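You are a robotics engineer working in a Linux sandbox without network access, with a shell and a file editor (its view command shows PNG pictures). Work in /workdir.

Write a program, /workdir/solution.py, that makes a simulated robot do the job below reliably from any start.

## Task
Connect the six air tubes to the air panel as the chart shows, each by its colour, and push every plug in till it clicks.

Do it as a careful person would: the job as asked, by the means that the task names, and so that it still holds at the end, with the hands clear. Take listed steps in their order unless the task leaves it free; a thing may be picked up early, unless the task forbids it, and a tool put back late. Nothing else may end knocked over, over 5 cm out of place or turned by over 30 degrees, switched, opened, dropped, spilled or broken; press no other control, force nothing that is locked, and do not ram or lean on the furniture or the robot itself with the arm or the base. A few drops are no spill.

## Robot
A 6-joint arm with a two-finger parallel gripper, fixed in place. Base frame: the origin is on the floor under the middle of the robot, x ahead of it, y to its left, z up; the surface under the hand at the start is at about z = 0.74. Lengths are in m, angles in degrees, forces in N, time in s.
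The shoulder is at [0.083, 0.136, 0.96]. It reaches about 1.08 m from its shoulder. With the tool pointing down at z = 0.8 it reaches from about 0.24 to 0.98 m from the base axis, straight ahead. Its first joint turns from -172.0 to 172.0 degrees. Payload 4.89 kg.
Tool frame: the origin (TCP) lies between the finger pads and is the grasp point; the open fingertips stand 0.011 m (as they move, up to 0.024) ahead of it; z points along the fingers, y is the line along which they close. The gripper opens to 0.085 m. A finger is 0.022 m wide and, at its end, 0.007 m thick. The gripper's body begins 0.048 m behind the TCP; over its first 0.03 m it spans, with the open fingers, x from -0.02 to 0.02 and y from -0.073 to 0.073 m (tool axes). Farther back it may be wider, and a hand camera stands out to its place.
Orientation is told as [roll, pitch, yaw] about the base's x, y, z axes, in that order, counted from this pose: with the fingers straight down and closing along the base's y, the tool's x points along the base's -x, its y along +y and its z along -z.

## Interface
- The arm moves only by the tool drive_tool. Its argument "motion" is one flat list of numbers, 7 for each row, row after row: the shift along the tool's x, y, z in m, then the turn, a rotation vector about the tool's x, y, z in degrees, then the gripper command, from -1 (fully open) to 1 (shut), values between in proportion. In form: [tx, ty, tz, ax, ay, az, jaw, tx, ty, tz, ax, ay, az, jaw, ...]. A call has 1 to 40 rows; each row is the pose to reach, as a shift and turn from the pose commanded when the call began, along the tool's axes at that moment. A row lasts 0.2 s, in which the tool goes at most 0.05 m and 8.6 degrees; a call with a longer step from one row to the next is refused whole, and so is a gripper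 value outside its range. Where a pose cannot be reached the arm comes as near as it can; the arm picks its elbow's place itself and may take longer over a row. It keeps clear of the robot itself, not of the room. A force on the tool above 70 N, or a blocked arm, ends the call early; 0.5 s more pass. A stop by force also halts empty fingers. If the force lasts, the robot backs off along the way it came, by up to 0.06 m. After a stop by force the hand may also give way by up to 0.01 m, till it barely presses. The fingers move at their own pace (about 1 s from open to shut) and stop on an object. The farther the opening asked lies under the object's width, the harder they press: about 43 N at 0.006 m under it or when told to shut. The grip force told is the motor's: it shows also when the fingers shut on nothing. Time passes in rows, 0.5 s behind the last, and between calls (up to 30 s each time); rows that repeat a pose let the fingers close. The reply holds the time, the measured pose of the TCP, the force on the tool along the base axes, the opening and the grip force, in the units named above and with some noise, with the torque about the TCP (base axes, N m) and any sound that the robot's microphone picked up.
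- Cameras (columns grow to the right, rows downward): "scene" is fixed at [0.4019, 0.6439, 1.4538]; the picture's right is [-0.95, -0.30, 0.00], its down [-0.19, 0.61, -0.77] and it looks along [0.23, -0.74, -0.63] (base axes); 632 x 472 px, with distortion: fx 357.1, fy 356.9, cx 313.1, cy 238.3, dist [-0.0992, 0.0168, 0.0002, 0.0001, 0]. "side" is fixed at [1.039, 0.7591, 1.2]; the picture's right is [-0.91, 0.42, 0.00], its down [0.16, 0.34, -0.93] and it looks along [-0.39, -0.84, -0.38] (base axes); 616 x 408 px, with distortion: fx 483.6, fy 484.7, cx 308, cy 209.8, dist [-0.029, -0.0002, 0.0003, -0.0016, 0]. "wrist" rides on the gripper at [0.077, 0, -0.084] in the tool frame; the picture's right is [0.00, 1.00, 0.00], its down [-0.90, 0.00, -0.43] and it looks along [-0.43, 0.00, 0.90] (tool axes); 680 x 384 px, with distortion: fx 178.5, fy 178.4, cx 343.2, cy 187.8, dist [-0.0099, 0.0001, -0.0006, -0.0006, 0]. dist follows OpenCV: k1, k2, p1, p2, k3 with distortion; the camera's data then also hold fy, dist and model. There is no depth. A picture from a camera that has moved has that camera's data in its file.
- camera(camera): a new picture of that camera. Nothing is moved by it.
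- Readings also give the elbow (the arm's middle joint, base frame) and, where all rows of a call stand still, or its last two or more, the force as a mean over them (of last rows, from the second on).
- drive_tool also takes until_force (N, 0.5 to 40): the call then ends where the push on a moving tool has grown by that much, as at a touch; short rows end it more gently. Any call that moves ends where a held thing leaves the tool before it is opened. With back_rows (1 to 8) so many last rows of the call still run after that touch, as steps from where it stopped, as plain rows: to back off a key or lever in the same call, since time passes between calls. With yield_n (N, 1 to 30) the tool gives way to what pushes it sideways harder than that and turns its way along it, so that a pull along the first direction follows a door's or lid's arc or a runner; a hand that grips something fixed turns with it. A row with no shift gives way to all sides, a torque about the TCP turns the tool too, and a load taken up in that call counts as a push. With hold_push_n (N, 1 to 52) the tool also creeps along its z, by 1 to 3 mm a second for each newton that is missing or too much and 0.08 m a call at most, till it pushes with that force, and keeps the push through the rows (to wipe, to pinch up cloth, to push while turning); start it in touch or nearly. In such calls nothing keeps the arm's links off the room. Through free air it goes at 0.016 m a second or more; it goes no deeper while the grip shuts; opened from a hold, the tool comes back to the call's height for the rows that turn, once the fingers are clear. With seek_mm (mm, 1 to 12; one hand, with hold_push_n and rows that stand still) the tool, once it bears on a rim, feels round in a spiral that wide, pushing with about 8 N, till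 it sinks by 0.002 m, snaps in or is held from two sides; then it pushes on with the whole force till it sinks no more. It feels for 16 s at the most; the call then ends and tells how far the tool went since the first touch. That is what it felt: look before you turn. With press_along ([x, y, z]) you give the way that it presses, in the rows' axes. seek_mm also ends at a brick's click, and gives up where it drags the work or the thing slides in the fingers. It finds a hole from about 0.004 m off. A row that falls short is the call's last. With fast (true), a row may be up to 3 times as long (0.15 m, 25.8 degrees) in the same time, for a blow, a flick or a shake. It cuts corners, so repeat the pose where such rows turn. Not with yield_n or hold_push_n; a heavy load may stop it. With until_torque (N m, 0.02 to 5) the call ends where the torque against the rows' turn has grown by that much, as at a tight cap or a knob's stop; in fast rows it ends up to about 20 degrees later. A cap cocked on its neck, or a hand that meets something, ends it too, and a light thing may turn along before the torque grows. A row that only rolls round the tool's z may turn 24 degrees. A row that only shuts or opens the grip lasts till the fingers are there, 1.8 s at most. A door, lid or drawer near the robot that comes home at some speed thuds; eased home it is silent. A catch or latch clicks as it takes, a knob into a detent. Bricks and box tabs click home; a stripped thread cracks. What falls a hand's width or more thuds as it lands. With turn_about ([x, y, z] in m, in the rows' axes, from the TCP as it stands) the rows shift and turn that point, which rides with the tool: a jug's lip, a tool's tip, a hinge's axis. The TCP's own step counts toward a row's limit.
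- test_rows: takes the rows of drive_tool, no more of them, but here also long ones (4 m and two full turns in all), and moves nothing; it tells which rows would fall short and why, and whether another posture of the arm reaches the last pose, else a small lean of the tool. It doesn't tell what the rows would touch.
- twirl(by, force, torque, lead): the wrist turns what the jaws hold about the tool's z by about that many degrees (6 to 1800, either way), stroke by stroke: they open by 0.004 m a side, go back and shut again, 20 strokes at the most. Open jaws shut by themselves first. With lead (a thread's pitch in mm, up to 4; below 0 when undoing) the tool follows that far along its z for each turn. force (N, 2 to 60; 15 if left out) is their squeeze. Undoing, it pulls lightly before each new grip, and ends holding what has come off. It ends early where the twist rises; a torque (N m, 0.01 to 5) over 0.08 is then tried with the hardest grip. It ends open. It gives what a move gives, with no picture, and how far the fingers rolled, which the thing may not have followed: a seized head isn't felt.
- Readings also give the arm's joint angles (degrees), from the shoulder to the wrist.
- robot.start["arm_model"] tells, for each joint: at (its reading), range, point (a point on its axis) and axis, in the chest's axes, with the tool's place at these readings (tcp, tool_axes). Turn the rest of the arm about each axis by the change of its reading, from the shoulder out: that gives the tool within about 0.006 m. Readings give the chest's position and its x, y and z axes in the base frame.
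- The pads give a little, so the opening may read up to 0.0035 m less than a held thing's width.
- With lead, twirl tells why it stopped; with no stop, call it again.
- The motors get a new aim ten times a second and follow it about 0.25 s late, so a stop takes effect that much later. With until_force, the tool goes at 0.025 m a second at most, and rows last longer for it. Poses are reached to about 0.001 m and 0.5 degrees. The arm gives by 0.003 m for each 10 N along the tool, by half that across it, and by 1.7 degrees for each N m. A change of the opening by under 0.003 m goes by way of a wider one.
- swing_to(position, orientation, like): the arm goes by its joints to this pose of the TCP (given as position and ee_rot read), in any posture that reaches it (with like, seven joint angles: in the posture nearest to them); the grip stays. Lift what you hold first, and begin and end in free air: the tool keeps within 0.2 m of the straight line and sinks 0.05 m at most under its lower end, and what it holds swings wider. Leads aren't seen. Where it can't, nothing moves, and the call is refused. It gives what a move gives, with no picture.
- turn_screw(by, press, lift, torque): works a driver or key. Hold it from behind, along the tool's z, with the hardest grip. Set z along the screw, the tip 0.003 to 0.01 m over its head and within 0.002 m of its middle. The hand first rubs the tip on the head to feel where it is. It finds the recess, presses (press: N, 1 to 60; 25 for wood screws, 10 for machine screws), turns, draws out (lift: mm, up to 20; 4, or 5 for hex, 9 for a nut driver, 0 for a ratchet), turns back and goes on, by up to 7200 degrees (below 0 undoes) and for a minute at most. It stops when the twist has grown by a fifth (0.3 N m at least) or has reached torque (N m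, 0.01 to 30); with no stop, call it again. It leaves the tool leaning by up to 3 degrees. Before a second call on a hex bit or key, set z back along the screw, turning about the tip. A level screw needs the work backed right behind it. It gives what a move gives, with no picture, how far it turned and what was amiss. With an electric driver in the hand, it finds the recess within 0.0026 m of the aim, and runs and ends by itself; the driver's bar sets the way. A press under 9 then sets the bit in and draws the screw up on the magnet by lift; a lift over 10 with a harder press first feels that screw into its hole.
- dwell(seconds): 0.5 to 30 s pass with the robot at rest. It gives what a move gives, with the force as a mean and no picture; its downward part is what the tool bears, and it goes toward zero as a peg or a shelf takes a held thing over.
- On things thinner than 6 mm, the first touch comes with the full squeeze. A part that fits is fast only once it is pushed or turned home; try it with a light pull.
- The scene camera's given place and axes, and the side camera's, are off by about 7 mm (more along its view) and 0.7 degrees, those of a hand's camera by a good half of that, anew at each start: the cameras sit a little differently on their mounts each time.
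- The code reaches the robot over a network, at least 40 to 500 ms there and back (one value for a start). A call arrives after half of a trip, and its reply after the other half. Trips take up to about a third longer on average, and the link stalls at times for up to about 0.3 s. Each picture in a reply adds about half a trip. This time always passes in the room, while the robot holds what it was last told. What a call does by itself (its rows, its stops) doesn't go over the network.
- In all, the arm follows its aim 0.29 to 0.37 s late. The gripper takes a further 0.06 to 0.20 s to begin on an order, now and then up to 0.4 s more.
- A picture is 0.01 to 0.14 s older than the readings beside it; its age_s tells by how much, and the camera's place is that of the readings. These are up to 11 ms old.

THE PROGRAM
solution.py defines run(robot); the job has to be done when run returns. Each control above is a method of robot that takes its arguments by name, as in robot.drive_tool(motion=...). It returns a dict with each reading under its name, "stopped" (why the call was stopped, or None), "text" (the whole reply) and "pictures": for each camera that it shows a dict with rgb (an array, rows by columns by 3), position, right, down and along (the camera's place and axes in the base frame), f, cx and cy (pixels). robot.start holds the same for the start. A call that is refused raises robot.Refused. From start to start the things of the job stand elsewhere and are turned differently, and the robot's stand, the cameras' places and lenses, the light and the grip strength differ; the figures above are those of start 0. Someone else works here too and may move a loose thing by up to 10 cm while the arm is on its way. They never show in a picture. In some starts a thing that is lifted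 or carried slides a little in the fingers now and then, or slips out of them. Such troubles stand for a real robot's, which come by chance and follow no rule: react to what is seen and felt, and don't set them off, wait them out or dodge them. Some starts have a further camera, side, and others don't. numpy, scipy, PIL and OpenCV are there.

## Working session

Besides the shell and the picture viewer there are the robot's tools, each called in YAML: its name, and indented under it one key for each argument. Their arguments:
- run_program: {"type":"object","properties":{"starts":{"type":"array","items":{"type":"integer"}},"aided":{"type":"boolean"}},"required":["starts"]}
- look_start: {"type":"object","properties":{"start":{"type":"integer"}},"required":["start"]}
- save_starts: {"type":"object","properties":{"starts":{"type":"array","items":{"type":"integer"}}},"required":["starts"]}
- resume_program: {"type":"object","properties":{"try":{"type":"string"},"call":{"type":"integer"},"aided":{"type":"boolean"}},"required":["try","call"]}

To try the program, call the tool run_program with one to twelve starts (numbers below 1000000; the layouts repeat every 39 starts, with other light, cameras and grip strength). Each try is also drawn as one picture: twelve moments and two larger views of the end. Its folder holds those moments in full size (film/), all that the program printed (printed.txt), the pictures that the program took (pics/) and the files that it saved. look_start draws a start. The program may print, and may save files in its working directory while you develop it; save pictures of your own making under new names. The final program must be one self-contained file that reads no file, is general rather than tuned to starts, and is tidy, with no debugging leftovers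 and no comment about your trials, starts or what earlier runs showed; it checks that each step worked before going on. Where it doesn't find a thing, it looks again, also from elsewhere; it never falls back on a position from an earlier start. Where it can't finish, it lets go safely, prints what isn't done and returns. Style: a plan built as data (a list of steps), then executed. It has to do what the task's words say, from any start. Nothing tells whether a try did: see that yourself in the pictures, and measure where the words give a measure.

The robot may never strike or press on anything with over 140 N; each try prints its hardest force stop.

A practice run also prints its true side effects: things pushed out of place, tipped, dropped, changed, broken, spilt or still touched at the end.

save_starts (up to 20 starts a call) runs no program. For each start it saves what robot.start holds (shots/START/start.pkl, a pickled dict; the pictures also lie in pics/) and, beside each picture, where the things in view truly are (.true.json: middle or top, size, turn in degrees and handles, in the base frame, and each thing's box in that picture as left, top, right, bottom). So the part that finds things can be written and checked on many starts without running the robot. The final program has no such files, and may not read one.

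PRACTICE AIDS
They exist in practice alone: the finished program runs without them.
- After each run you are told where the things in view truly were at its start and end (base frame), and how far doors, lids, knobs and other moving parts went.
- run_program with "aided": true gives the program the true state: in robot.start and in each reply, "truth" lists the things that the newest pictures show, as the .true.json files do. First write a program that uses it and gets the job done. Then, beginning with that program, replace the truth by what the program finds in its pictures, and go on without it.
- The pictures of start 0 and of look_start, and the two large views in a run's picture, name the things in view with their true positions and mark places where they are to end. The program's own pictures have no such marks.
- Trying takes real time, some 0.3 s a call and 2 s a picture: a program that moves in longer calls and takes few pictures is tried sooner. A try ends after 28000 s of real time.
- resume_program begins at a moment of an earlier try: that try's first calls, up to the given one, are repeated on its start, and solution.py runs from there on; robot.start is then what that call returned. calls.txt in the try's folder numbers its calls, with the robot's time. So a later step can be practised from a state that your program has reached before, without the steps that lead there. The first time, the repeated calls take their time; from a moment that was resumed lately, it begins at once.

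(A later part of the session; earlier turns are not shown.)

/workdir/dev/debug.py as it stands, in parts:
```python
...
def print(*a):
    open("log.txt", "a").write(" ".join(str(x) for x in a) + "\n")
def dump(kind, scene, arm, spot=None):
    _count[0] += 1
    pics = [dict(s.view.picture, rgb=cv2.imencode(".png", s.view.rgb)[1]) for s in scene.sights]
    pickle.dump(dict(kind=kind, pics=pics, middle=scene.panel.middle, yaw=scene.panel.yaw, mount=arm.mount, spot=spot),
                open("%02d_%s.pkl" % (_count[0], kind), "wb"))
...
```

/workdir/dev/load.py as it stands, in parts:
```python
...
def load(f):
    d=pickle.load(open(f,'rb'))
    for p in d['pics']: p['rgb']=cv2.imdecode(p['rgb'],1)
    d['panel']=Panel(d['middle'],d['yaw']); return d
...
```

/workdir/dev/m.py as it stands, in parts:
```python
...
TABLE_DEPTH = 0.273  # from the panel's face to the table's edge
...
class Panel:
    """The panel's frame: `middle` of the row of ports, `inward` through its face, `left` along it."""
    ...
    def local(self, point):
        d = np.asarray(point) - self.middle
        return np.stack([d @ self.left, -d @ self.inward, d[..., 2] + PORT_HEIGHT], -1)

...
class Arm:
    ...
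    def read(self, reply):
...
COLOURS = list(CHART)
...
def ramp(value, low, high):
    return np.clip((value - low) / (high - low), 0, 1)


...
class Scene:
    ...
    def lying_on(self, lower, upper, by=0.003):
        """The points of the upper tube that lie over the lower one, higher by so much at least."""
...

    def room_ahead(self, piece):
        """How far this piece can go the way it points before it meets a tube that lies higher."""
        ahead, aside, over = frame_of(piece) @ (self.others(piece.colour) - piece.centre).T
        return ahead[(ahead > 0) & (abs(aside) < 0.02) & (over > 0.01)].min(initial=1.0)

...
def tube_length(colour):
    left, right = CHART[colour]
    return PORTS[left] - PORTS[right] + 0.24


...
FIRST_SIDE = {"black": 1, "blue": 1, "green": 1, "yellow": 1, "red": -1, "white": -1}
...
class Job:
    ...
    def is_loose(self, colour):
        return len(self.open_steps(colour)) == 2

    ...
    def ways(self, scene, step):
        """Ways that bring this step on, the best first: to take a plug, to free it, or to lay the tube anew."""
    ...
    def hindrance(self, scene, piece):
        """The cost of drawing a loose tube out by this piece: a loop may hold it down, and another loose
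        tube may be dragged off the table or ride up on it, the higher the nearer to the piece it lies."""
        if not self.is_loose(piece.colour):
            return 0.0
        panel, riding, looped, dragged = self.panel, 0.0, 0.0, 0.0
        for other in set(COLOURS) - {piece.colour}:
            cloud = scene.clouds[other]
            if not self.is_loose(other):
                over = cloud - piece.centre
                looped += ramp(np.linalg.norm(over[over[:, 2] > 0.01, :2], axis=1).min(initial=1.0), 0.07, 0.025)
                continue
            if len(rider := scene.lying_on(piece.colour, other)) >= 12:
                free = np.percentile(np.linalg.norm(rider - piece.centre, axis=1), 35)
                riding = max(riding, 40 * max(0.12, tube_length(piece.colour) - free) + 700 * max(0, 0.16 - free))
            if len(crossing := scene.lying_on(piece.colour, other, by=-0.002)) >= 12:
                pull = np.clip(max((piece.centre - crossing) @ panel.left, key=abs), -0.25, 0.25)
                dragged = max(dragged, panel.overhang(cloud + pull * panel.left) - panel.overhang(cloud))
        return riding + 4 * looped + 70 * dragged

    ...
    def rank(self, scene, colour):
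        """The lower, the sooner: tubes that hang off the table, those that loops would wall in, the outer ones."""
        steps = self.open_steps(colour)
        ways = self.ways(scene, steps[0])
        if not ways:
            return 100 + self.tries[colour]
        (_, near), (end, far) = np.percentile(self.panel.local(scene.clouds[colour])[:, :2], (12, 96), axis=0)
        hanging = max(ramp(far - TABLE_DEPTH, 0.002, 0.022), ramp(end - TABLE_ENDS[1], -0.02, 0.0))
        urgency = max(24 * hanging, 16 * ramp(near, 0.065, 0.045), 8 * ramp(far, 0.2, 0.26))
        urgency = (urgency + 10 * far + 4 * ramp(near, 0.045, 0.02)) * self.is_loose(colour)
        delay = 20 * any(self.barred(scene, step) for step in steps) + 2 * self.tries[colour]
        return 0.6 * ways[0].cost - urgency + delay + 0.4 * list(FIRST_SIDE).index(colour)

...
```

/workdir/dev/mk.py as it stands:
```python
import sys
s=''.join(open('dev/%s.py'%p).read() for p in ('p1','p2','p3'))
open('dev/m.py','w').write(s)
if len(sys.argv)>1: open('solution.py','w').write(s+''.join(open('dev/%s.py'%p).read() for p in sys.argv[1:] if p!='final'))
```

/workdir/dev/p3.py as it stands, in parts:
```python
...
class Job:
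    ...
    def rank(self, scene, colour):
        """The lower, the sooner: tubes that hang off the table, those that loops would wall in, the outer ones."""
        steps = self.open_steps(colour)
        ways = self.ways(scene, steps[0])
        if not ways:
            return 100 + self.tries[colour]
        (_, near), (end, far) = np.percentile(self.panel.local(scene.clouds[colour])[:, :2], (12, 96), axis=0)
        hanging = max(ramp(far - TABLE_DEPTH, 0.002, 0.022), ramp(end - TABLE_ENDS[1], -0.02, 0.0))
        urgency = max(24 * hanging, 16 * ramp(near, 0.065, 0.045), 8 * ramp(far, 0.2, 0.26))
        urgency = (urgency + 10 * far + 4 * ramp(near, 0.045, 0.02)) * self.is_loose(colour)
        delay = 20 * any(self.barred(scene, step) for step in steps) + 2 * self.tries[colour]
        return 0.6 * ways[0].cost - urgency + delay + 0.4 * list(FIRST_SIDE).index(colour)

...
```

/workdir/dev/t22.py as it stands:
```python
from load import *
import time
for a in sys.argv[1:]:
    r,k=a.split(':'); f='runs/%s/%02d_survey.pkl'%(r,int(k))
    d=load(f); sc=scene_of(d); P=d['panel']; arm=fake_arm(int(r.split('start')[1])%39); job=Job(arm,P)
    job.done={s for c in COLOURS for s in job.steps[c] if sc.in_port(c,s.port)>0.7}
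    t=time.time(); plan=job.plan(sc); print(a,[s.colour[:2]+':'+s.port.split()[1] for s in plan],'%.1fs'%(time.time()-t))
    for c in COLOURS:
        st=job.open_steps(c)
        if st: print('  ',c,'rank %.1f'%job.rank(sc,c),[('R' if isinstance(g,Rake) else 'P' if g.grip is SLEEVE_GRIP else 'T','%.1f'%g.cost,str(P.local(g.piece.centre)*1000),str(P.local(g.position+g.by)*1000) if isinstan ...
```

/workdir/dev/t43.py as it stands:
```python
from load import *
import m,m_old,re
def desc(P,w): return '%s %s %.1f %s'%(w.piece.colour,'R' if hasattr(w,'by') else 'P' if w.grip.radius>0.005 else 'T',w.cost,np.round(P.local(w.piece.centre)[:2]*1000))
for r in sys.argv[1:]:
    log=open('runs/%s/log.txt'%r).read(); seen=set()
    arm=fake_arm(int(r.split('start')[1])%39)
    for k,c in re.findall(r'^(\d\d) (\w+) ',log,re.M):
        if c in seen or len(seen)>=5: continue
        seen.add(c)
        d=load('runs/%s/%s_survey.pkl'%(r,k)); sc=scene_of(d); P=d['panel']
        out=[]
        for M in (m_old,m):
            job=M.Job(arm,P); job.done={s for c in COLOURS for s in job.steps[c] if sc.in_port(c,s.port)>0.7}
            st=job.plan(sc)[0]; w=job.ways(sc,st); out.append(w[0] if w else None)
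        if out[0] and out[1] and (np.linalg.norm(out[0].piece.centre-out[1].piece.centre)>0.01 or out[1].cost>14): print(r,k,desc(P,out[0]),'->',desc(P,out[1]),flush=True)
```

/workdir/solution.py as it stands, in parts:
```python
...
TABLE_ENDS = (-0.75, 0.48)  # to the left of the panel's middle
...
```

```bash
cd /workdir; cat > dev/t52.py <<'E'
from load import *
import collections
def old(cloud): return np.array([cloud[c,2].mean() if len(c)>=8 else np.nan for c in cKDTree(cloud[:,:2]).query_ball_point(cloud[:,:2],0.005)])
def med(R):
    def f(cloud):
        t=cKDTree(cloud[:,:2]); o=old(cloud)
        return np.array([np.nanmedian(o[c]) if np.isfinite(o[c]).any() else np.nan for c in t.query_ball_point(cloud[:,:2],R)])
    return f
def clip(R,by):
    def f(cloud):
        m=med(R)(cloud); return np.clip(old(cloud),m-by,m+by)
    return f
def mn(R):
    def f(cloud): return np.minimum(old(cloud),med(R)(cloud)+0.002)
    return f
V=dict(old=old,med15=med(0.015),med25=med(0.025),clip=clip(0.025,0.002))
rows=collections.defaultdict(list)
for f in sorted(glob.glob('cache/first_*.pkl')):
    d=pickle.load(open(f,'rb')); P=Panel(d['middle'],d['yaw']); s=int(f.split('start')[1][:-4]); cl=d['clouds']
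    L={k:{c:v(cl[c]) for c in cl if len(cl[c])} for k,v in V.items()}
    for i,a in enumerate(COLOURS):
        for b in COLOURS:
            if a==b or not len(cl[a]) or not len(cl[b]): continue
            gap,n=cKDTree(cl[a][:,:2]).query(cl[b][:,:2]); on=gap<0.006
            if on.sum()<12: continue
            cnt=[int(np.sum(on&(L[k][b]-L[k][a][n]>0.003))) for k in V]
            rows[(s%39,b,a)].append((s,int(on.sum()),cnt,P.local(cl[b][on]).mean(0)*1000))
pickle.dump(dict(rows),open('cache/rows.pkl','wb'))
for key in sorted(rows):
    R=rows[key]; flags=np.array([[c>=12 for c in r[2]] for r in R])
    if flags.any() and not flags.all(): print(key[0],key[1],'on',key[2],np.round(R[0][3][:2]),' | '.join('%d:%d>%s'%(r[0],r[1],','.join(map(str,r[2]))) for r in R))
E
python3 dev/t52.py 2>&1 | cut -c1-260
```

```text
0 blue on black [-206.  145.] 156:23>0,23,0,0 | 351:30>3,0,0,3
0 blue on green [-66.  99.] 156:83>22,0,0,0 | 273:76>23,0,0,0 | 351:87>27,0,0,0
0 blue on red [32. 61.] 156:109>13,8,0,0 | 273:78>22,9,0,0 | 351:106>23,11,0,8
0 green on blue [-65. 106.] 156:57>0,0,1,0 | 273:55>0,1,55,0 | 351:82>0,8,51,0
0 red on black [-80.  16.] 156:13>9,13,13,9 | 351:28>0,14,0,0
1 black on yellow [159. 186.] 235:140>63,36,39,63 | 391:124>21,22,0,21
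1 blue on green [177. 139.] 235:387>0,1,27,3 | 391:221>0,0,0,0
1 blue on yellow [ 29. 147.] 235:80>73,16,0,5 | 391:80>75,48,13,37
1 green on white [-140.   90.] 235:288>0,3,23,0 | 391:287>0,0,8,0
1 red on white [105.  58.] 235:182>76,73,10,21 | 391:74>44,11,0,4
1 white on black [-156.   82.] 391:29>0,21,20,0
1 white on red [106.  61.] 235:148>0,70,74,0 | 391:119>0,42,44,0
2 blue on red [28. 75.] 41:208>27,0,0,19 | 197:262>56,21,1,33 | 392:230>51,24,0,48
2 green on white [-51.  40.] 41:195>0,28,28,0 | 197:149>0,2,2,0 | 392:136>0,1,1,0
2 red on black [61. 76.] 392:164>10,164,164,10
2 red on green [11. 70.] 41:230>2,154,230,5 | 197:24>10,24,24,13 | 392:15>1,15,15,1
2 red on white [-102.   39.] 41:35>0,32,35,0 | 197:129>0,10,78,0 | 392:65>0,21,65,0
2 white on red [-75.  36.] 41:26>3,0,0,0 | 197:72>15,0,0,0 | 392:56>19,0,0,0
3 black on green [174. 152.] 42:263>21,30,0,0 | 237:267>27,37,0,3 | 393:238>18,38,0,0
3 green on black [162. 153.] 42:201>81,0,0,78 | 237:180>46,0,0,29 | 393:185>39,0,0,11
4 black on white [-7. 18.] 160:167>93,42,7,22 | 199:69>0,0,0,0 | 199:17>0,3,0,0 | 199:29>2,10,5,2 | 199:16>0,1,0,0 | 238:136>8,25,4,0 | 277:58>0,0,0,0 | 355:89>0,0,0,0
4 black on yellow [191. 233.] 160:127>0,0,0,0 | 199:103>0,0,0,0 | 199:121>0,1,0,0 | 199:65>50,50,50,50 | 199:111>0,0,0,0 | 238:136>0,0,0,0 | 277:104>0,0,0,0 | 355:100>0,0,0,0
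4 blue on black [-191.  144.] 199:72>5,68,72,12
4 green on white [31. 29.] 160:620>300,316,316,300 | 199:517>163,218,218,163 | 199:129>0,12,12,0 | 199:31>0,14,15,0 | 199:25>0,14,25,0 | 238:483>161,209,209,161 | 277:443>154,196,196,154 | 355:453>157,198,198,157
4 white on black [ 4. 24.] 160:276>10,47,55,2 | 199:182>87,180,180,91 | 199:20>0,0,0,0 | 199:43>0,0,11,0 | 199:17>0,0,16,0 | 238:261>108,141,172,111 | 277:160>81,160,160,82 | 355:236>133,230,223,153
4 white on green [45. 31.] 160:536>182,320,320,182 | 199:436>157,249,249,157 | 199:13>0,0,0,0 | 238:407>87,230,230,87 | 277:351>151,194,194,151 | 355:421>103,231,231,103
4 yellow on black [191. 228.] 160:187>16,0,0,0 | 199:132>27,0,0,25 | 199:130>10,0,0,0 | 199:237>0,98,98,0 | 199:132>21,0,0,5 | 238:167>27,0,0,6 | 277:129>14,0,0,13 | 355:102>5,0,0,0
5 blue on black [-85.  16.] 278:42>5,42,42,5
5 blue on white [-85.  20.] 278:19>3,17,17,3 | 356:23>2,4,1,1
5 green on yellow [ 34. 153.] 44:106>1,0,0,0 | 161:101>0,0,0,0 | 278:122>11,20,0,0 | 356:101>0,0,0,0
5 white on black [-74.  18.] 278:13>7,13,13,7
5 white on red [-78.  25.] 44:25>16,25,25,16 | 161:20>5,20,20,5 | 278:33>20,33,33,20 | 356:41>22,41,41,22
6 blue on yellow [-69. 112.] 201:746>42,5,23,36 | 396:748>37,0,22,29
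6 green on yellow [118. 107.] 201:46>26,10,0,0 | 396:41>26,27,0,0
6 red on black [ 60. 238.] 201:15>5,15,15,5 | 396:39>28,39,39,28
6 white on green [10. 71.] 396:34>16,20,0,16
6 yellow on green [113. 111.] 201:99>0,0,28,0 | 396:72>0,0,30,0
6 yellow on red [171. 124.] 201:58>13,1,0,0 | 396:63>16,0,0,0
7 black on green [ 20. 218.] 202:121>23,47,0,23 | 397:124>47,68,62,47
7 blue on black [-157.   94.] 202:145>0,0,0,0 | 397:455>1,26,38,1
7 blue on yellow [-19.  79.] 202:576>0,5,125,0 | 397:593>15,0,61,13
7 white on black [ 6. 76.] 397:141>11,100,114,11
7 white on blue [56. 84.] 202:218>0,0,57,0 | 397:301>28,82,86,28
8 red on white [-3. 55.] 242:521>0,7,0,0 | 398:576>0,88,246,0
9 green on white [-67.  43.] 165:13>0,13,13,0 | 282:30>0,30,30,0
9 white on black [15. 17.] 282:16>0,14,16,0
11 blue on red [ 4. 82.] 206:24>7,1,0,0 | 401:43>34,29,0,0
11 green on blue [-56.  91.] 206:64>1,44,43,1 | 401:51>14,2,20,14
11 green on white [-96.  73.] 206:166>6,109,163,6 | 401:72>21,72,72,21
11 red on blue [ 7. 87.] 206:104>0,59,104,0 | 401:166>0,17,166,0
12 blue on green [ -8. 127.] 207:152>136,96,5,69 | 402:188>164,143,64,98
13 green on blue [130. 136.] 52:97>14,17,24,14 | 169:145>7,25,18,7 | 208:128>1,18,37,1 | 286:105>14,16,16,14 | 325:125>22,35,35,22 | 364:102>12,12,17,12
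14 blue on green [10. 93.] 248:131>84,53,0,33 | 404:237>150,110,3,145
14 blue on red [136. 111.] 248:209>44,3,0,42 | 404:260>64,7,0,54
14 green on blue [12. 97.] 248:261>37,38,29,37 | 404:328>27,14,1,27
14 green on white [-67.  54.] 248:56>0,0,0,0 | 404:81>0,0,81,0
14 red on blue [130. 112.] 248:188>52,48,69,52 | 404:228>53,27,7,52
14 red on green [ 85. 124.] 248:24>21,24,24,21 | 404:24>0,24,24,0
14 white on green [-68.  47.] 248:35>8,0,0,0 | 404:51>33,1,0,0
15 black on red [176. 101.] 171:61>0,0,0,0 | 288:87>55,74,74,67 | 366:57>0,0,0,0
15 blue on red [201.  69.] 171:93>46,89,93,46 | 288:57>19,50,56,19 | 288:137>0,0,0,0 | 288:132>0,0,0,0 | 288:171>0,0,0,0 | 366:79>42,77,78,42
15 red on black [174. 109.] 171:230>83,230,230,83 | 288:245>1,29,66,0 | 366:221>58,152,215,58
15 red on blue [191.  82.] 171:98>0,0,0,0 | 288:105>0,0,0,0 | 288:147>118,147,147,118 | 288:141>110,141,141,110 | 288:157>141,157,157,141 | 366:73>0,0,0,0
15 red on green [149. 136.] 171:53>17,53,53,17 | 288:28>3,28,28,3 | 288:16>16,16,16,16 | 288:21>19,21,21,19 | 288:15>13,15,15,13 | 366:29>12,29,29,12
15 red on white [-88.  54.] 288:43>5,43,43,5 | 288:38>0,38,38,0 | 288:97>30,97,97,30
17 yellow on green [ 29. 162.] 56:133>10,0,0,10 | 251:130>0,0,0,0 | 407:110>23,41,0,23
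18 blue on black [-284.  111.] 408:88>29,27,2,6
18 blue on red [ 60. 107.] 252:193>0,9,12,3 | 408:209>0,15,18,0
18 yellow on black [-28. 173.] 252:152>0,0,0,0 | 408:94>22,22,22,22
19 blue on green [-1. 77.] 253:69>20,10,0,0 | 370:75>32,16,0,0
19 green on red [-47.  54.] 253:98>0,0,0,0 | 370:226>0,1,43,12
19 red on green [-43.  47.] 253:104>28,0,0,7 | 370:203>39,11,0,1
19 red on white [-33.  43.] 253:191>0,37,160,11 | 370:339>0,28,192,0
19 white on red [-35.  36.] 253:81>42,36,0,0 | 370:104>41,25,7,10
20 blue on green [ 84. 120.] 254:36>19,1,5,16 | 410:42>26,3,6,26
21 blue on red [145.  64.] 177:138>47,126,134,47 | 294:157>5,157,157,5
21 green on yellow [ 91. 120.] 177:90>0,0,0,0 | 294:117>28,21,0,0
21 yellow on blue [ 15. 112.] 177:160>31,0,0,0 | 294:120>56,2,0,0
22 black on yellow [107. 216.] 256:142>15,0,0,9 | 412:130>63,14,0,63
22 green on red [259.  78.] 256:228>0,17,228,34 | 412:413>0,95,315,28
22 red on green [262.  75.] 256:23>10,13,0,0 | 412:80>56,66,9,25
23 black on white [-128.   70.] 257:119>0,0,0,0 | 413:220>34,39,38,34
23 blue on yellow [-149.  120.] 257:35>4,0,0,4 | 413:40>10,20,13,10
23 green on blue [ -2. 188.] 257:83>1,0,0,0 | 413:119>19,0,0,0
23 white on red [-8. 52.] 257:17>1,0,0,0 | 413:32>18,0,0,0
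23 yellow on black [ 37. 107.] 257:282>48,48,4,9 | 413:389>45,65,0,9
24 green on white [-72.  94.] 258:133>0,0,79,4
24 white on green [-68.  87.] 258:37>20,35,1,0
24 white on red [71. 45.] 258:127>0,0,37,3
25 blue on black [-201.   82.] 259:34>5,32,28,5 | 415:36>1,36,0,1
25 blue on white [-199.   85.] 64:15>2,0,0,0 | 259:18>2,0,0,0 | 415:34>16,0,0,0
25 red on white [-255.  298.] 64:67>4,2,31,0 | 259:88>5,0,0,0 | 415:83>12,2,0,0
25 white on black [-201.  100.] 64:106>0,0,0,0 | 259:118>0,49,113,0 | 415:97>0,57,97,0
25 white on blue [-198.   91.] 64:25>0,5,25,4 | 259:23>0,23,23,5 | 415:40>0,1,40,38
25 white on yellow [-203.  110.] 64:37>14,37,37,14 | 259:55>15,55,55,15 | 415:33>9,33,33,9
26 black on blue [-92.  54.] 260:358>0,51,127,3 | 260:80>0,0,0,0 | 260:99>0,0,0,0 | 299:361>0,35,117,28 | 260:135>0,0,0,0 | 260:108>0,0,0,0 | 260:216>0,0,0,0 | 338:268>0,3,8,1 | 377:290>0,16,77,2
26 black on green [50. 97.] 260:1065>214,147,99,199 | 260:1187>357,294,238,335 | 260:1225>396,202,67,341 | 299:1048>224,145,116,213 | 260:1195>388,288,184,356 | 260:1164>401,234,119,329 | 260:637>20,0,0,10 | 338:1018>96,40,13,93 | 377:983>108,71,29,96
26 black on white [-27.  74.] 260:190>0,0,0,0 | 260:71>0,0,0,0 | 260:70>0,0,0,0 | 299:224>1,13,0,0 | 260:65>0,0,0,0 | 260:72>0,0,0,0 | 260:73>0,0,0,0 | 338:191>7,0,0,0 | 377:114>0,0,0,0
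26 blue on white [-58.  61.] 260:48>0,1,19,0 | 260:77>0,0,0,0 | 260:85>0,0,0,0 | 299:50>0,34,34,0 | 260:74>0,0,0,0 | 260:81>0,0,0,0 | 260:139>0,0,0,0 | 338:41>0,33,39,0
26 green on white [-73.  70.] 260:827>0,58,98,5 | 260:69>0,0,0,0 | 260:67>0,0,0,0 | 299:1029>0,0,0,0 | 260:64>0,0,0,0 | 260:73>0,0,0,0 | 260:95>0,0,0,0 | 338:839>0,160,385,4 | 377:482>0,85,160,0
26 white on blue [-86.  57.] 260:28>0,0,2,0 | 260:49>34,49,49,34 | 260:47>47,47,47,47 | 299:70>0,0,21,0 | 260:51>36,51,51,36 | 260:51>51,51,51,51 | 260:87>72,87,87,72 | 338:48>0,0,0,0
26 yellow on black [-59.   9.] 260:18>2,18,18,2 | 260:145>11,145,145,11
27 green on blue [170. 106.] 66:151>79,72,1,13 | 183:143>109,109,79,94 | 300:218>153,108,25,134
27 green on white [-0. 65.] 66:233>0,31,46,0 | 183:183>0,49,59,0 | 300:204>0,24,33,0
27 red on white [109.  42.] 66:152>31,54,9,0 | 183:182>80,78,25,26 | 300:193>118,92,19,53
27 white on green [-3. 61.] 66:85>36,57,60,42 | 183:68>21,6,0,2 | 300:89>26,22,0,12
27 white on red [99. 48.] 66:220>0,35,143,20 | 183:268>0,18,165,0 | 300:283>0,6,157,16
28 green on blue [-108.   97.] 262:114>0,23,27,0
28 red on white [-8. 49.] 262:624>0,89,193,0
30 white on red [153.  55.] 264:24>0,24,24,0
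31 black on blue [-112.  110.] 265:62>0,4,19,1
31 black on yellow [-52. 130.] 265:31>9,27,29,9
31 blue on black [-95. 115.] 265:208>16,0,0,0
31 blue on yellow [ -1. 132.] 265:266>95,21,0,69
31 red on white [27. 88.] 265:262>0,1,15,0
31 white on red [28. 81.] 265:88>38,15,0,3
32 white on red [78. 57.] 266:663>0,28,51,8
33 blue on green [-11. 148.] 267:111>9,58,80,19 | 267:118>32,79,93,32
33 blue on red [ 46. 130.] 267:22>0,0,0,0 | 267:56>8,30,30,8 | 267:68>3,20,35,17 | 267:20>0,0,0,0
33 green on blue [-27. 146.] 267:89>10,0,0,0 | 267:91>12,0,0,0
33 red on blue [ 49. 136.] 267:19>3,3,5,3 | 267:70>37,9,0,35 | 267:73>45,2,0,34 | 267:14>5,7,11,5
33 red on green [ 29. 140.] 267:22>8,22,22,8 | 267:138>26,96,104,31 | 267:147>13,122,130,24 | 267:29>7,29,29,7
34 blue on green [ 86. 127.] 268:99>66,17,4,60
34 red on white [48. 58.] 268:150>85,52,0,71
34 yellow on green [ 36. 153.] 268:331>0,25,165,0
35 blue on black [-142.   95.] 269:189>7,123,123,7
35 green on blue [-50. 124.] 269:25>8,13,8,8
37 red on white [-100.   74.] 271:194>13,72,77,1
37 yellow on green [ -3. 187.] 271:1071>202,67,0,170
38 blue on black [-129.  104.] 272:61>0,0,0,0 | 311:156>5,47,60,5
38 green on black [-127.   95.] 272:63>0,0,0,0 | 311:267>63,32,24,63
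38 green on blue [-73.  77.] 77:152>45,1,12,45 | 272:258>114,9,21,106 | 311:265>118,68,60,114
38 red on black [36. 45.] 311:35>0,35,35,0
38 red on white [36. 40.] 77:34>0,0,0,0 | 272:69>17,69,69,17 | 311:55>0,55,55,0
38 white on black [-22.  54.] 311:73>1,8,16,2
38 white on blue [50. 39.] 77:119>10,16,10,10 | 272:214>22,35,17,9 | 311:177>0,5,0,0
```

```bash
cd /workdir; cp dev/m.py dev/m_old.py; cp dev/p3.py dev/p3_046.py; python3 - <<'E'
def sub(f,a,b):
    s=open(f).read(); assert s.count(a)==1,(f,a,s.count(a)); open(f,'w').write(s.replace(a,b))
sub('dev/p3.py','''        tube may be dragged off the table or ride up on it, the higher the nearer to the piece it lies."""''',
'''        tube may be dragged off the table, slide off it, or ride up, the higher the nearer to the piece it lies."""''')
sub('dev/p3.py','''            if len(rider := scene.lying_on(piece.colour, other)) >= 12:
                free = np.percentile(np.linalg.norm(rider - piece.centre, axis=1), 35)
                riding = max(riding, 40 * max(0.12, tube_length(piece.colour) - free) + 700 * max(0, 0.16 - free))
''','''            rider = scene.lying_on(piece.colour, other) - piece.centre
            gaps = np.linalg.norm(rider, axis=1)
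            gaps = gaps[(gaps > 0.03) | (rider @ piece.axis < 0)]  # what lies on a plug's tip doesn't ride
            if len(gaps) >= 12:
                free = np.percentile(gaps, 35)
                sliding = 30 * ramp(len(gaps), 12, 30) * ramp(scene.hangs(other), 0.0, 0.04)
                rising = 40 * max(0.12, tube_length(piece.colour) - free) + 700 * max(0, 0.16 - free)
                riding = max(riding, sliding + rising)
''')
sub('dev/p3.py','''        urgency = max(24 * hanging, 16 * ramp(near, 0.065, 0.045), 8 * ramp(far, 0.2, 0.26))
        urgency = (urgency + 10 * far + 4 * ramp(near, 0.045, 0.02)) * self.is_loose(colour)
''','''        urgency = max(24 * hanging, 16 * ramp(near, 0.065, 0.045), 8 * ramp(far, 0.2, 0.26))
        urgency += 10 * far + 4 * ramp(near, 0.045, 0.02) + 14 * ramp(scene.hangs(colour), 0.025, 0.045)
''')
sub('dev/p3.py','''        return 0.6 * ways[0].cost - urgency + delay + 0.4 * list(FIRST_SIDE).index(colour)''',
'''        return 0.6 * ways[0].cost - urgency * self.is_loose(colour) + delay + 0.4 * list(FIRST_SIDE).index(colour)''')
sub('dev/p2.py','''    def room_ahead(self, piece):''','''    def hangs(self, colour):
        """How far this tube sticks out over the table's front edge."""
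        return np.percentile(self.panel.local(self.clouds[colour])[:, 1], 96) - TABLE_DEPTH

    def room_ahead(self, piece):''')
E
python3 dev/mk.py; python3 dev/t22.py 046_start415:1 046_start415:3 028_start259:1 017_start64:1 | cut -c1-150 | grep -E "start|white|red|blue"; (python3 dev/t43.py 043_start366 043_start364 043_start377 043_start351 043_start355 043_start356 043_start360 043_start370 039_start325 035_start286 023_start208 019_start169 017_start52 028_start259 > view/d1.txt 2>&1 &  python3 dev/t43.py $(ls runs | grep -E "^04[45]_") > view/d2.txt 2>&1; wait); cat view/d1.txt view/d2.txt
```

```text
046_start415:1 ['wh:A', 'wh:UP', 're:FOLD', 're:E', 'ye:D', 'ye:AIR', 'bl:DOWN', 'bl:B', 'bl:OUT', 'bl:P', 'gr:C', 'gr:BACK'] 3.8s
   blue rank -15.1 [('P', '7.0', '[-393.6   27.8    6.8]', (-77, '[0. 0.]', '[-5.   0.  17.5]')), ('P', '11.9', '[ 19.8 144.2   9.3]', (109, '[ 0.  -0
   white rank -36.4 [('P', '4.9', '[-199.7  100.3   12.4]', (17, '[0.  9.5]', '[-5.   0.  17.5]'))]
   red rank -18.7 [('P', '34.9', '[-82.1 126.4   8.8]', (44, '[0.  4.1]', '[-5.   0.  17.5]')), ('T', '46.6', '[-94.4 138.9  10.7]', (44, '[14.   0.3]
046_start415:3 ['wh:A', 'wh:UP', 're:FOLD', 're:E', 'bl:DOWN', 'bl:B', 'ye:D', 'ye:AIR', 'gr:C', 'gr:BACK', 'bl:OUT', 'bl:P'] 4.2s
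   blue rank -15.5 [('P', '7.0', '[-392.7   27.9    7.3]', (-77, '[0. 0.]', '[-5.   0.  17.5]')), ('P', '18.1', '[ 20.3 143.3   9.3]', (108, '[ 0.  -0
   white rank -35.0 [('P', '7.2', '[-199.   100.8   12.8]', (19, '[0. 8.]', '[-9.   0.  17.5]'))]
   red rank -26.6 [('P', '21.8', '[-82.2 126.7   8.8]', (45, '[0.  3.5]', '[-5.   0.  17.5]')), ('T', '32.8', '[-91.4 134.9   8.5]', (42, '[0.  4.3]',
028_start259:1 ['wh:A', 'wh:UP', 're:FOLD', 're:E', 'bl:DOWN', 'bl:B', 'ye:D', 'ye:AIR', 'bl:OUT', 'bl:P', 'gr:C', 'gr:BACK'] 3.1s
   blue rank -15.1 [('P', '7.0', '[-393.4   27.8    6.8]', (-77, '[0. 0.]', '[-5.   0.  17.5]')), ('P', '13.5', '[ 20.1 144.1   9.2]', (109, '[ 0.  -0
   white rank -39.2 [('P', '0.2', '[-199.7  100.1   13.3]', (17, '[0.  6.6]', '[-5.   0.  17.5]'))]
   red rank -18.7 [('P', '35.1', '[-81.7 125.9   8.9]', (45, '[0.  3.4]', '[-5.   0.  17.5]')), ('T', '46.5', '[-97.7 142.    9.7]', (44, '[10.   4.6]
017_start64:1 ['wh:A', 'wh:UP', 're:FOLD', 're:E', 'bl:DOWN', 'bl:B', 'ye:D', 'ye:AIR', 'bl:OUT', 'bl:P', 'gr:C', 'gr:BACK'] 3.2s
   blue rank -15.2 [('P', '6.9', '[-393.4   27.7    6.7]', (-77, '[0. 0.]', '[-5.   0.  17.5]')), ('P', '14.1', '[ 20.2 144.    8.6]', (108, '[ 0.  -0
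   white rank -39.2 [('P', '0.2', '[-199.3  100.5   12.4]', (18, '[0.  8.4]', '[-5.   0.  17.5]')), ('P', '13.8', '[-271.6  328.4  -48.9]', (-9, '[-28
   red rank -18.7 [('P', '35.1', '[-82.  126.4   8.7]', (44, '[0.  4.6]', '[-5.   0.  17.5]')), ('T', '46.5', '[-98.5 142.8  10.1]', (42, '[10.   2.8]
043_start377 21 black P 18.6 [ 4. 79.] -> black P 18.6 [ 4. 79.]
017_start52 20 white P 15.3 [-281.   26.] -> white P 15.3 [-281.   26.]
017_start52 24 white R 19.9 [47. 15.] -> white R 19.9 [47. 15.]
044_start396 13 yellow P 20.9 [-195.   82.] -> yellow P 20.9 [-195.   82.]
044_start396 15 yellow P 21.7 [-195.   82.] -> yellow P 21.7 [-195.   82.]
044_start397 13 blue P 14.5 [-104.   70.] -> blue P 14.5 [-104.   70.]
045_start412 18 blue P 14.4 [309. 141.] -> blue P 14.4 [309. 141.]
045_start413 11 blue P 27.2 [ 83. 221.] -> blue T 25.4 [-42. 131.]
```

```bash
cd /workdir; python3 - <<'E'
def sub(f,a,b):
    s=open(f).read(); assert s.count(a)==1,(f,a,s.count(a)); open(f,'w').write(s.replace(a,b))
sub('dev/p3.py','''        hanging = max(ramp(far - TABLE_DEPTH, 0.002, 0.022), ramp(end - TABLE_ENDS[1], -0.02, 0.0))''','''        hanging = max(ramp(scene.hangs(colour), 0.002, 0.022), ramp(end - TABLE_ENDS[1], -0.02, 0.0))''')
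E
python3 dev/mk.py final; python3 dev/lint.py solution.py; awk 'length>120 {print FNR": "length}' solution.py; python3 dev/t22.py 046_start415:1 | head -1; md5sum solution.py; grep -n -A24 "def hindrance" solution.py; python3 -c "print([(n,n%39) for n in (454,493,532,442,481,444,434,429)])"
```

```text
unused global run
046_start415:1 ['wh:A', 'wh:UP', 're:FOLD', 're:E', 'ye:D', 'ye:AIR', 'bl:DOWN', 'bl:B', 'bl:OUT', 'bl:P', 'gr:C', 'gr:BACK'] 3.1s
9c7688a7123521f8f2dc5d5d53926aba  solution.py
1166:    def hindrance(self, scene, piece):
1167-        """The cost of drawing a loose tube out by this piece: a loop may hold it down, and another loose
1168-        tube may be dragged off the table, slide off it, or ride up, the higher the nearer to the piece it lies."""
1169-        if not self.is_loose(piece.colour):
1170-            return 0.0
1171-        panel, riding, looped, dragged = self.panel, 0.0, 0.0, 0.0
1172-        for other in set(COLOURS) - {piece.colour}:
1173-            cloud = scene.clouds[other]
1174-            if not self.is_loose(other):
1175-                over = cloud - piece.centre
1176-                looped += ramp(np.linalg.norm(over[over[:, 2] > 0.01, :2], axis=1).min(initial=1.0), 0.07, 0.025)
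1177-                continue
1178-            rider = scene.lying_on(piece.colour, other) - piece.centre
1179-            gaps = np.linalg.norm(rider, axis=1)
1180-            gaps = gaps[(gaps > 0.03) | (rider @ piece.axis < 0)]  # what lies on a plug's tip doesn't ride
1181-            if len(gaps) >= 12:
1182-                free = np.percentile(gaps, 35)
1183-                sliding = 30 * ramp(len(gaps), 12, 30) * ramp(scene.hangs(other), 0.0, 0.04)
1184-                rising = 40 * max(0.12, tube_length(piece.colour) - free) + 700 * max(0, 0.16 - free)
1185-                riding = max(riding, sliding + rising)
1186-            if len(crossing := scene.lying_on(piece.colour, other, by=-0.002)) >= 12:
1187-                pull = np.clip(max((piece.centre - crossing) @ panel.left, key=abs), -0.25, 0.25)
1188-                dragged = max(dragged, panel.overhang(cloud + pull * panel.left) - panel.overhang(cloud))
1189-        return riding + 4 * looped + 70 * dragged
1190-
[(454, 25), (493, 25), (532, 25), (442, 13), (481, 13), (444, 15), (434, 5), (429, 0)]
```

run_program:
  starts: [454,493,532,442,481,444,434,429]

```text
start 454: the program ran to its end; ended at 1398 s after 642 calls; force stops 0; side effects: none; picture: runs/047_start454/film.png
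truly, at the start (base frame, m): black air tube middle [0.691, 0.045, 0.743]; black plug middle [0.867, 0.179, 0.747], turned -58.0 degrees; black plug middle [0.516, -0.09, 0.747], turned 129.0 degrees; blue air tube middle [0.547, -0.257, 0.744]; blue plug middle [0.649, -0.066, 0.75], turned 160.0 degrees; blue plug middle [0.436, -0.445, 0.747], turned -33.0 degrees; white air tube middle [0.383, -0.179, 0.728]; white plug middle [0.284, -0.122, 0.617], turned -156.0 degrees; white plug middle [0.525, -0.255, 0.752], turned 66.0 degrees; red air tube middle [0.439, -0.152, 0.745]; red plug middle [0.303, -0.156, 0.686], turned 132.0 degrees; red plug middle [0.591, -0.153, 0.75], turned -91.0 degrees; green air tube middle [0.691, -0.044, 0.743]; green plug middle [0.866, 0.085, 0.747], turned -55.0 degrees; green plug middle [0.518, -0.177, 0.747], turned 131.0 degrees; yellow air tube middle [0.61, -0.196, 0.746]
truly, at the end (base frame, m): black air tube middle [0.792, 0.038, 0.774]; black plug middle [0.79, -0.115, 0.777], turned 59.0 degrees; black plug middle [0.94, 0.035, 0.776], turned -134.0 degrees; blue air tube middle [0.741, -0.014, 0.774]; blue plug middle [0.741, -0.164, 0.776], turned -128.0 degrees; blue plug middle [0.885, -0.02, 0.776], turned -126.0 degrees; white air tube middle [0.741, -0.038, 0.772]; white plug middle [0.847, -0.058, 0.776], turned 45.0 degrees; white plug middle [0.765, -0.14, 0.776], turned 45.0 degrees; red air tube middle [0.584, -0.203, 0.771]; red plug middle [0.667, -0.238, 0.776], turned -138.0 degrees; red plug middle [0.61, -0.295, 0.776], turned -134.0 degrees; green air tube middle [0.572, -0.183, 0.77]; green plug middle [0.571, -0.334, 0.776], turned -157.0 degrees; green plug middle [0.716, -0.189, 0.776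], turned -136.0 degrees; yellow air tube middle [0.522, -0.224, 0.766]
FLAP BACK: the plug doesn't click into FLAP BACK
All twelve plugs clicked in.

start 493: the program ran to its end; ended at 1338 s after 627 calls; force stops 0; side effects: none; picture: runs/047_start493/film.png
truly, at the start (base frame, m): black air tube middle [0.691, 0.045, 0.743]; black plug middle [0.867, 0.179, 0.747], turned -58.0 degrees; black plug middle [0.516, -0.09, 0.747], turned 129.0 degrees; blue air tube middle [0.547, -0.258, 0.744]; blue plug middle [0.649, -0.066, 0.75], turned 160.0 degrees; blue plug middle [0.436, -0.445, 0.747], turned -33.0 degrees; white air tube middle [0.383, -0.179, 0.728]; white plug middle [0.284, -0.123, 0.617], turned -156.0 degrees; white plug middle [0.525, -0.256, 0.752], turned 67.0 degrees; red air tube middle [0.439, -0.152, 0.745]; red plug middle [0.303, -0.156, 0.686], turned 132.0 degrees; red plug middle [0.591, -0.153, 0.75], turned -91.0 degrees; green air tube middle [0.691, -0.045, 0.743]; green plug middle [0.866, 0.084, 0.747], turned -55.0 degrees; green plug middle [0.518, -0.177, 0.747], turned 131.0 degrees; yellow air tube middle [0.61, -0.196, 0.746]
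truly, at the end (base frame, m): black air tube middle [0.791, 0.038, 0.773]; black plug middle [0.94, 0.035, 0.776], turned -139.0 degrees; black plug middle [0.79, -0.115, 0.777], turned -126.0 degrees; blue air tube middle [0.735, -0.02, 0.768]; blue plug middle [0.741, -0.164, 0.776], turned -141.0 degrees; blue plug middle [0.885, -0.02, 0.776], turned 20.0 degrees; white air tube middle [0.741, -0.038, 0.771]; white plug middle [0.847, -0.058, 0.776], turned 45.0 degrees; white plug middle [0.765, -0.14, 0.776], turned 46.0 degrees; red air tube middle [0.581, -0.206, 0.776]; red plug middle [0.667, -0.239, 0.776], turned -136.0 degrees; red plug middle [0.609, -0.296, 0.776], turned -133.0 degrees; green air tube middle [0.573, -0.183, 0.768]; green plug middle [0.571, -0.334, 0.776], turned 53.0 degrees; green plug middle [0.716, -0.189, 0.776], turned 45.0 degrees; yellow air tube middle [0.522, -0.224, 0.763]
VALVE P: the fingers, 0 mm apart, don't hold the black tube
All twelve plugs clicked in.

start 532: the program ran to its end; ended at 1506 s after 702 calls; force stops 0; side effects: none; picture: runs/047_start532/film.png
truly, at the start (base frame, m): black air tube middle [0.691, 0.045, 0.743]; black plug middle [0.867, 0.179, 0.747], turned -58.0 degrees; black plug middle [0.516, -0.09, 0.747], turned 129.0 degrees; blue air tube middle [0.547, -0.258, 0.744]; blue plug middle [0.649, -0.066, 0.75], turned 160.0 degrees; blue plug middle [0.436, -0.445, 0.747], turned -33.0 degrees; white air tube middle [0.383, -0.18, 0.728]; white plug middle [0.284, -0.122, 0.617], turned -155.0 degrees; white plug middle [0.524, -0.256, 0.752], turned 66.0 degrees; red air tube middle [0.439, -0.152, 0.745]; red plug middle [0.303, -0.156, 0.686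], turned 132.0 degrees; red plug middle [0.591, -0.153, 0.75], turned -91.0 degrees; green air tube middle [0.691, -0.045, 0.743]; green plug middle [0.866, 0.084, 0.747], turned -55.0 degrees; green plug middle [0.518, -0.177, 0.747], turned 131.0 degrees; yellow air tube middle [0.61, -0.196, 0.746]
truly, at the end (base frame, m): black air tube middle [0.792, 0.037, 0.777]; black plug middle [0.79, -0.115, 0.776], turned -127.0 degrees; black plug middle [0.94, 0.035, 0.776], turned -131.0 degrees; blue air tube middle [0.741, -0.016, 0.777]; blue plug middle [0.741, -0.164, 0.776], turned -135.0 degrees; blue plug middle [0.886, -0.019, 0.776], turned -129.0 degrees; white air tube middle [0.74, -0.039, 0.772]; white plug middle [0.847, -0.058, 0.776], turned 45.0 degrees; white plug middle [0.765, -0.14, 0.776], turned 45.0 degrees; red air tube middle [0.585, -0.202, 0.778]; red plug middle [0.667, -0.238, 0.776], turned 45.0 degrees; red plug middle [0.61, -0.295, 0.776], turned -135.0 degrees; green air tube middle [0.572, -0.183, 0.768]; green plug middle [0.571, -0.334, 0.776], turned 52.0 degrees; green plug middle [0.716, -0.189, 0.776], turned 46.0 degrees; yellow air tube middle [0.522, -0.225, 0.761]
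VALVE B: other tubes crowd the blue plug
All twelve plugs clicked in.

start 442: the program ran to its end; ended at 1356 s after 552 calls; force stops 0; side effects: none; picture: runs/047_start442/film.png
truly, at the start (base frame, m): black air tube middle [0.788, 0.0, 0.743]; black plug middle [0.958, 0.142, 0.747], turned -46.0 degrees; black plug middle [0.617, -0.141, 0.747], turned 131.0 degrees; blue air tube middle [0.724, -0.145, 0.749]; blue plug middle [0.888, -0.016, 0.748], turned -77.0 degrees; blue plug middle [0.613, -0.328, 0.747], turned 157.0 degrees; white air tube middle [0.745, -0.279, 0.744]; white plug middle [0.868, -0.158, 0.747], turned 139.0 degrees; white plug middle [0.622, -0.4, 0.747], turned -57.0 degrees; red air tube middle [0.852, -0.1, 0.744]; red plug middle [0.961, 0.01, 0.747], turned 138.0 degrees; red plug middle [0.742, -0.209, 0.747], turned -46.0 degrees; green air tube middle [0.764, -0.044, 0.75]; green plug middle [0.948, 0.055, 0.747], turned -50.0 degrees; green plug middle [0.566, -0.042, 0.723], turned 85.0 degrees; yellow air tube middle [0.622, -0.179, 0.745]
truly, at the end (base frame, m): black air tube middle [0.898, 0.003, 0.767]; black plug middle [1.046, 0.0, 0.776], turned 47.0 degrees; black plug middle [0.896, -0.15, 0.776], turned 42.0 degrees; blue air tube middle [0.841, -0.055, 0.771]; blue plug middle [0.847, -0.2, 0.776], turned -163.0 degrees; blue plug middle [0.991, -0.054, 0.776], turned 39.0 degrees; white air tube middle [0.853, -0.068, 0.765]; white plug middle [0.953, -0.094, 0.776], turned 46.0 degrees; white plug middle [0.871, -0.175, 0.776], turned 44.0 degrees; red air tube middle [0.681, -0.247, 0.77]; red plug middle [0.715, -0.331, 0.776], turned -141.0 degrees; red plug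 middle [0.772, -0.273, 0.776], turned -149.0 degrees; green air tube middle [0.679, -0.22, 0.765]; green plug middle [0.677, -0.369, 0.776], turned -135.0 degrees; green plug middle [0.822, -0.225, 0.776], turned -135.0 degrees; yellow air tube middle [0.628, -0.26, 0.766]
All twelve plugs clicked in.

start 481: the program ran to its end; ended at 1263 s after 626 calls; force stops 0; side effects: none; picture: runs/047_start481/film.png
truly, at the start (base frame, m): black air tube middle [0.788, 0.0, 0.743]; black plug middle [0.958, 0.142, 0.747], turned -46.0 degrees; black plug middle [0.617, -0.141, 0.747], turned 131.0 degrees; blue air tube middle [0.724, -0.145, 0.749]; blue plug middle [0.888, -0.016, 0.748], turned -77.0 degrees; blue plug middle [0.613, -0.328, 0.747], turned 157.0 degrees; white air tube middle [0.745, -0.278, 0.744]; white plug middle [0.868, -0.157, 0.747], turned 139.0 degrees; white plug middle [0.622, -0.4, 0.747], turned -57.0 degrees; red air tube middle [0.852, -0.1, 0.744]; red plug middle [0.961, 0.01, 0.747], turned 138.0 degrees; red plug middle [0.742, -0.209, 0.747], turned -46.0 degrees; green air tube middle [0.764, -0.043, 0.75]; green plug middle [0.948, 0.055, 0.747], turned -50.0 degrees; green plug middle [0.566, -0.042, 0.723], turned 85.0 degrees; yellow air tube middle [0.622, -0.179, 0.745]
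truly, at the end (base frame, m): black air tube middle [0.898, 0.003, 0.765]; black plug middle [1.046, 0.0, 0.776], turned 45.0 degrees; black plug middle [0.896, -0.15, 0.776], turned 43.0 degrees; blue air tube middle [0.841, -0.056, 0.77]; blue plug middle [0.847, -0.2, 0.776], turned -139.0 degrees; blue plug middle [0.991, -0.055, 0.776], turned -125.0 degrees; white air tube middle [0.854, -0.064, 0.773]; white plug middle [0.953, -0.093, 0.776], turned -135.0 degrees; white plug middle [0.871, -0.175, 0.776], turned -135.0 degrees; red air tube middle [0.682, -0.247, 0.769]; red plug middle [0.716, -0.331, 0.776], turned -134.0 degrees; red plug middle [0.772, -0.274, 0.776], turned -142.0 degrees; green air tube middle [0.679, -0.219, 0.763]; green plug middle [0.676, -0.369, 0.775], turned -133.0 degrees; green plug middle [0.822, -0.224, 0.776], turned -135.0 degrees; yellow air tube middle [0.633, -0.255, 0.771]
VALVE A: other tubes crowd the white plug
VALVE A: the white tube is caught
All twelve plugs clicked in.

start 444: the program ran to its end; ended at 1314 s after 566 calls; force stops 0; side effects: none; picture: runs/047_start444/film.png
truly, at the start (base frame, m): black air tube middle [0.569, 0.048, 0.743]; black plug middle [0.736, 0.192, 0.747], turned -49.0 degrees; black plug middle [0.403, -0.099, 0.747], turned 131.0 degrees; blue air tube middle [0.683, -0.095, 0.748]; blue plug middle [0.821, 0.071, 0.747], turned 142.0 degrees; blue plug middle [0.516, -0.229, 0.747], turned -59.0 degrees; white air tube middle [0.639, -0.158, 0.764]; white plug middle [0.79, -0.087, 0.799], turned 114.0 degrees; white plug middle [0.503, -0.258, 0.748], turned -52.0 degrees; red air tube middle [0.703, 0.059, 0.747]; red plug middle [0.856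, 0.037, 0.747], turned -94.0 degrees; red plug middle [0.55, 0.087, 0.747], turned 111.0 degrees; green air tube middle [0.638, -0.015, 0.743]; green plug middle [0.806, 0.123, 0.747], turned -54.0 degrees; green plug middle [0.472, -0.156, 0.747], turned -53.0 degrees; yellow air tube middle [0.533, -0.065, 0.743]
truly, at the end (base frame, m): black air tube middle [0.757, 0.075, 0.769]; black plug middle [0.754, -0.078, 0.776], turned 45.0 degrees; black plug middle [0.905, 0.071, 0.776], turned -74.0 degrees; blue air tube middle [0.7, 0.016, 0.774]; blue plug middle [0.705, -0.129, 0.776], turned -147.0 degrees; blue plug middle [0.85, 0.016, 0.776], turned -58.0 degrees; white air tube middle [0.707, -0.001, 0.768]; white plug middle [0.811, -0.023, 0.776], turned 45.0 degrees; white plug middle [0.73, -0.104, 0.776], turned 45.0 degrees; red air tube middle [0.541, -0.176, 0.77]; red plug middle [0.631, -0.203, 0.776], turned -136.0 degrees; red plug middle [0.574, -0.26, 0.776], turned -132.0 degrees; green air tube middle [0.537, -0.147, 0.766]; green plug middle [0.68, -0.153, 0.776], turned -139.0 degrees; green plug middle [0.536, -0.298, 0.776], turned -134.0 degrees; yellow air tube middle [0.486, -0.189, 0.768]
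All twelve plugs clicked in.

start 434: the program ran to its end; ended at 1567 s after 706 calls; force stops 0; side effects: none; picture: runs/047_start434/film.png
truly, at the start (base frame, m): black air tube middle [0.585, 0.121, 0.743]; black plug middle [0.753, 0.266, 0.747], turned -54.0 degrees; black plug middle [0.418, -0.024, 0.747], turned 132.0 degrees; blue air tube middle [0.594, -0.141, 0.78]; blue plug middle [0.807, -0.125, 0.805], turned 88.0 degrees; blue plug middle [0.39, -0.202, 0.748], turned -71.0 degrees; white air tube middle [0.726, -0.13, 0.795]; white plug middle [0.885, -0.138, 0.759], turned -34.0 degrees; white plug middle [0.567, -0.108, 0.752], turned 38.0 degrees; red air tube middle [0.707, -0.01, 0.744]; red plug middle [0.803, 0.112, 0.747], turned -55.0 degrees; red plug middle [0.615, -0.134, 0.747], turned -37.0 degrees; green air tube middle [0.732, 0.133, 0.743]; green plug middle [0.907, 0.262, 0.747], turned 128.0 degrees; green plug middle [0.546, 0.021, 0.747], turned -63.0 degrees; yellow air tube middle [0.507, -0.067, 0.746]
truly, at the end (base frame, m): black air tube middle [0.757, 0.146, 0.773]; black plug middle [0.905, 0.141, 0.776], turned 59.0 degrees; black plug middle [0.754, -0.009, 0.776], turned -132.0 degrees; blue air tube middle [0.701, 0.087, 0.764]; blue plug middle [0.705, -0.058, 0.776], turned 45.0 degrees; blue plug middle [0.85, 0.087, 0.775], turned 49.0 degrees; white air tube middle [0.704, 0.067, 0.774]; white plug middle [0.811, 0.048, 0.776], turned 40.0 degrees; white plug middle [0.73, -0.034, 0.776], turned 42.0 degrees; red air tube middle [0.549, -0.098, 0.778]; red plug middle [0.574, -0.189, 0.776], turned -132.0 degrees; red plug middle [0.631, -0.133, 0.776], turned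 -135.0 degrees; green air tube middle [0.537, -0.078, 0.765]; green plug middle [0.536, -0.228, 0.776], turned -141.0 degrees; green plug middle [0.68, -0.083, 0.776], turned 40.0 degrees; yellow air tube middle [0.492, -0.112, 0.769]
FLAP FOLD: the red plug isn't there to be taken
FLAP FOLD: the fingers don't get round the red tube
FLAP FOLD: the red plug isn't there to be taken
FLAP FOLD: the red tube is caught
All twelve plugs clicked in.

start 429: the program ran to its end; ended at 1318 s after 556 calls; force stops 0; side effects: none; picture: runs/047_start429/film.png
truly, at the start (base frame, m): black air tube middle [0.683, 0.093, 0.743]; black plug middle [0.844, 0.246, 0.747], turned -52.0 degrees; black plug middle [0.523, -0.059, 0.747], turned 135.0 degrees; blue air tube middle [0.724, -0.092, 0.744]; blue plug middle [0.904, 0.029, 0.747], turned -53.0 degrees; blue plug middle [0.532, -0.193, 0.747], turned 121.0 degrees; white air tube middle [0.661, -0.251, 0.776]; white plug middle [0.83, -0.246, 0.805], turned 87.0 degrees; white plug middle [0.496, -0.286, 0.748], turned -76.0 degrees; red air tube middle [0.766, -0.07, 0.748]; red plug middle [0.851, 0.06, 0.747], turned 147.0 degrees; red plug middle [0.691, -0.206, 0.747], turned -29.0 degrees; green air tube middle [0.799, 0.04, 0.743]; green plug middle [0.951, 0.195, 0.747], turned -46.0 degrees; green plug middle [0.647, -0.116, 0.747], turned -48.0 degrees; yellow air tube middle [0.639, -0.048, 0.743]
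truly, at the end (base frame, m): black air tube middle [0.828, 0.075, 0.773]; black plug middle [0.976, 0.071, 0.776], turned 47.0 degrees; black plug middle [0.825, -0.08, 0.776], turned -128.0 degrees; blue air tube middle [0.771, 0.015, 0.766]; blue plug middle [0.776, -0.129, 0.776], turned 43.0 degrees; blue plug middle [0.921, 0.016, 0.776], turned 45.0 degrees; white air tube middle [0.779, 0.0, 0.769]; white plug middle [0.882, -0.023, 0.776], turned 44.0 degrees; white plug middle [0.801, -0.105, 0.776], turned 46.0 degrees; red air tube middle [0.618, -0.17, 0.777]; red plug middle [0.702, -0.203, 0.776], turned 44.0 degrees; red plug middle [0.645, -0.26, 0.776], turned 46.0 degrees; green air tube middle [0.608, -0.148, 0.765]; green plug middle [0.751, -0.154, 0.776], turned -141.0 degrees; green plug middle [0.606, -0.299, 0.776], turned -131.0 degrees; yellow air tube middle [0.558, -0.189, 0.767]
All twelve plugs clicked in.
```

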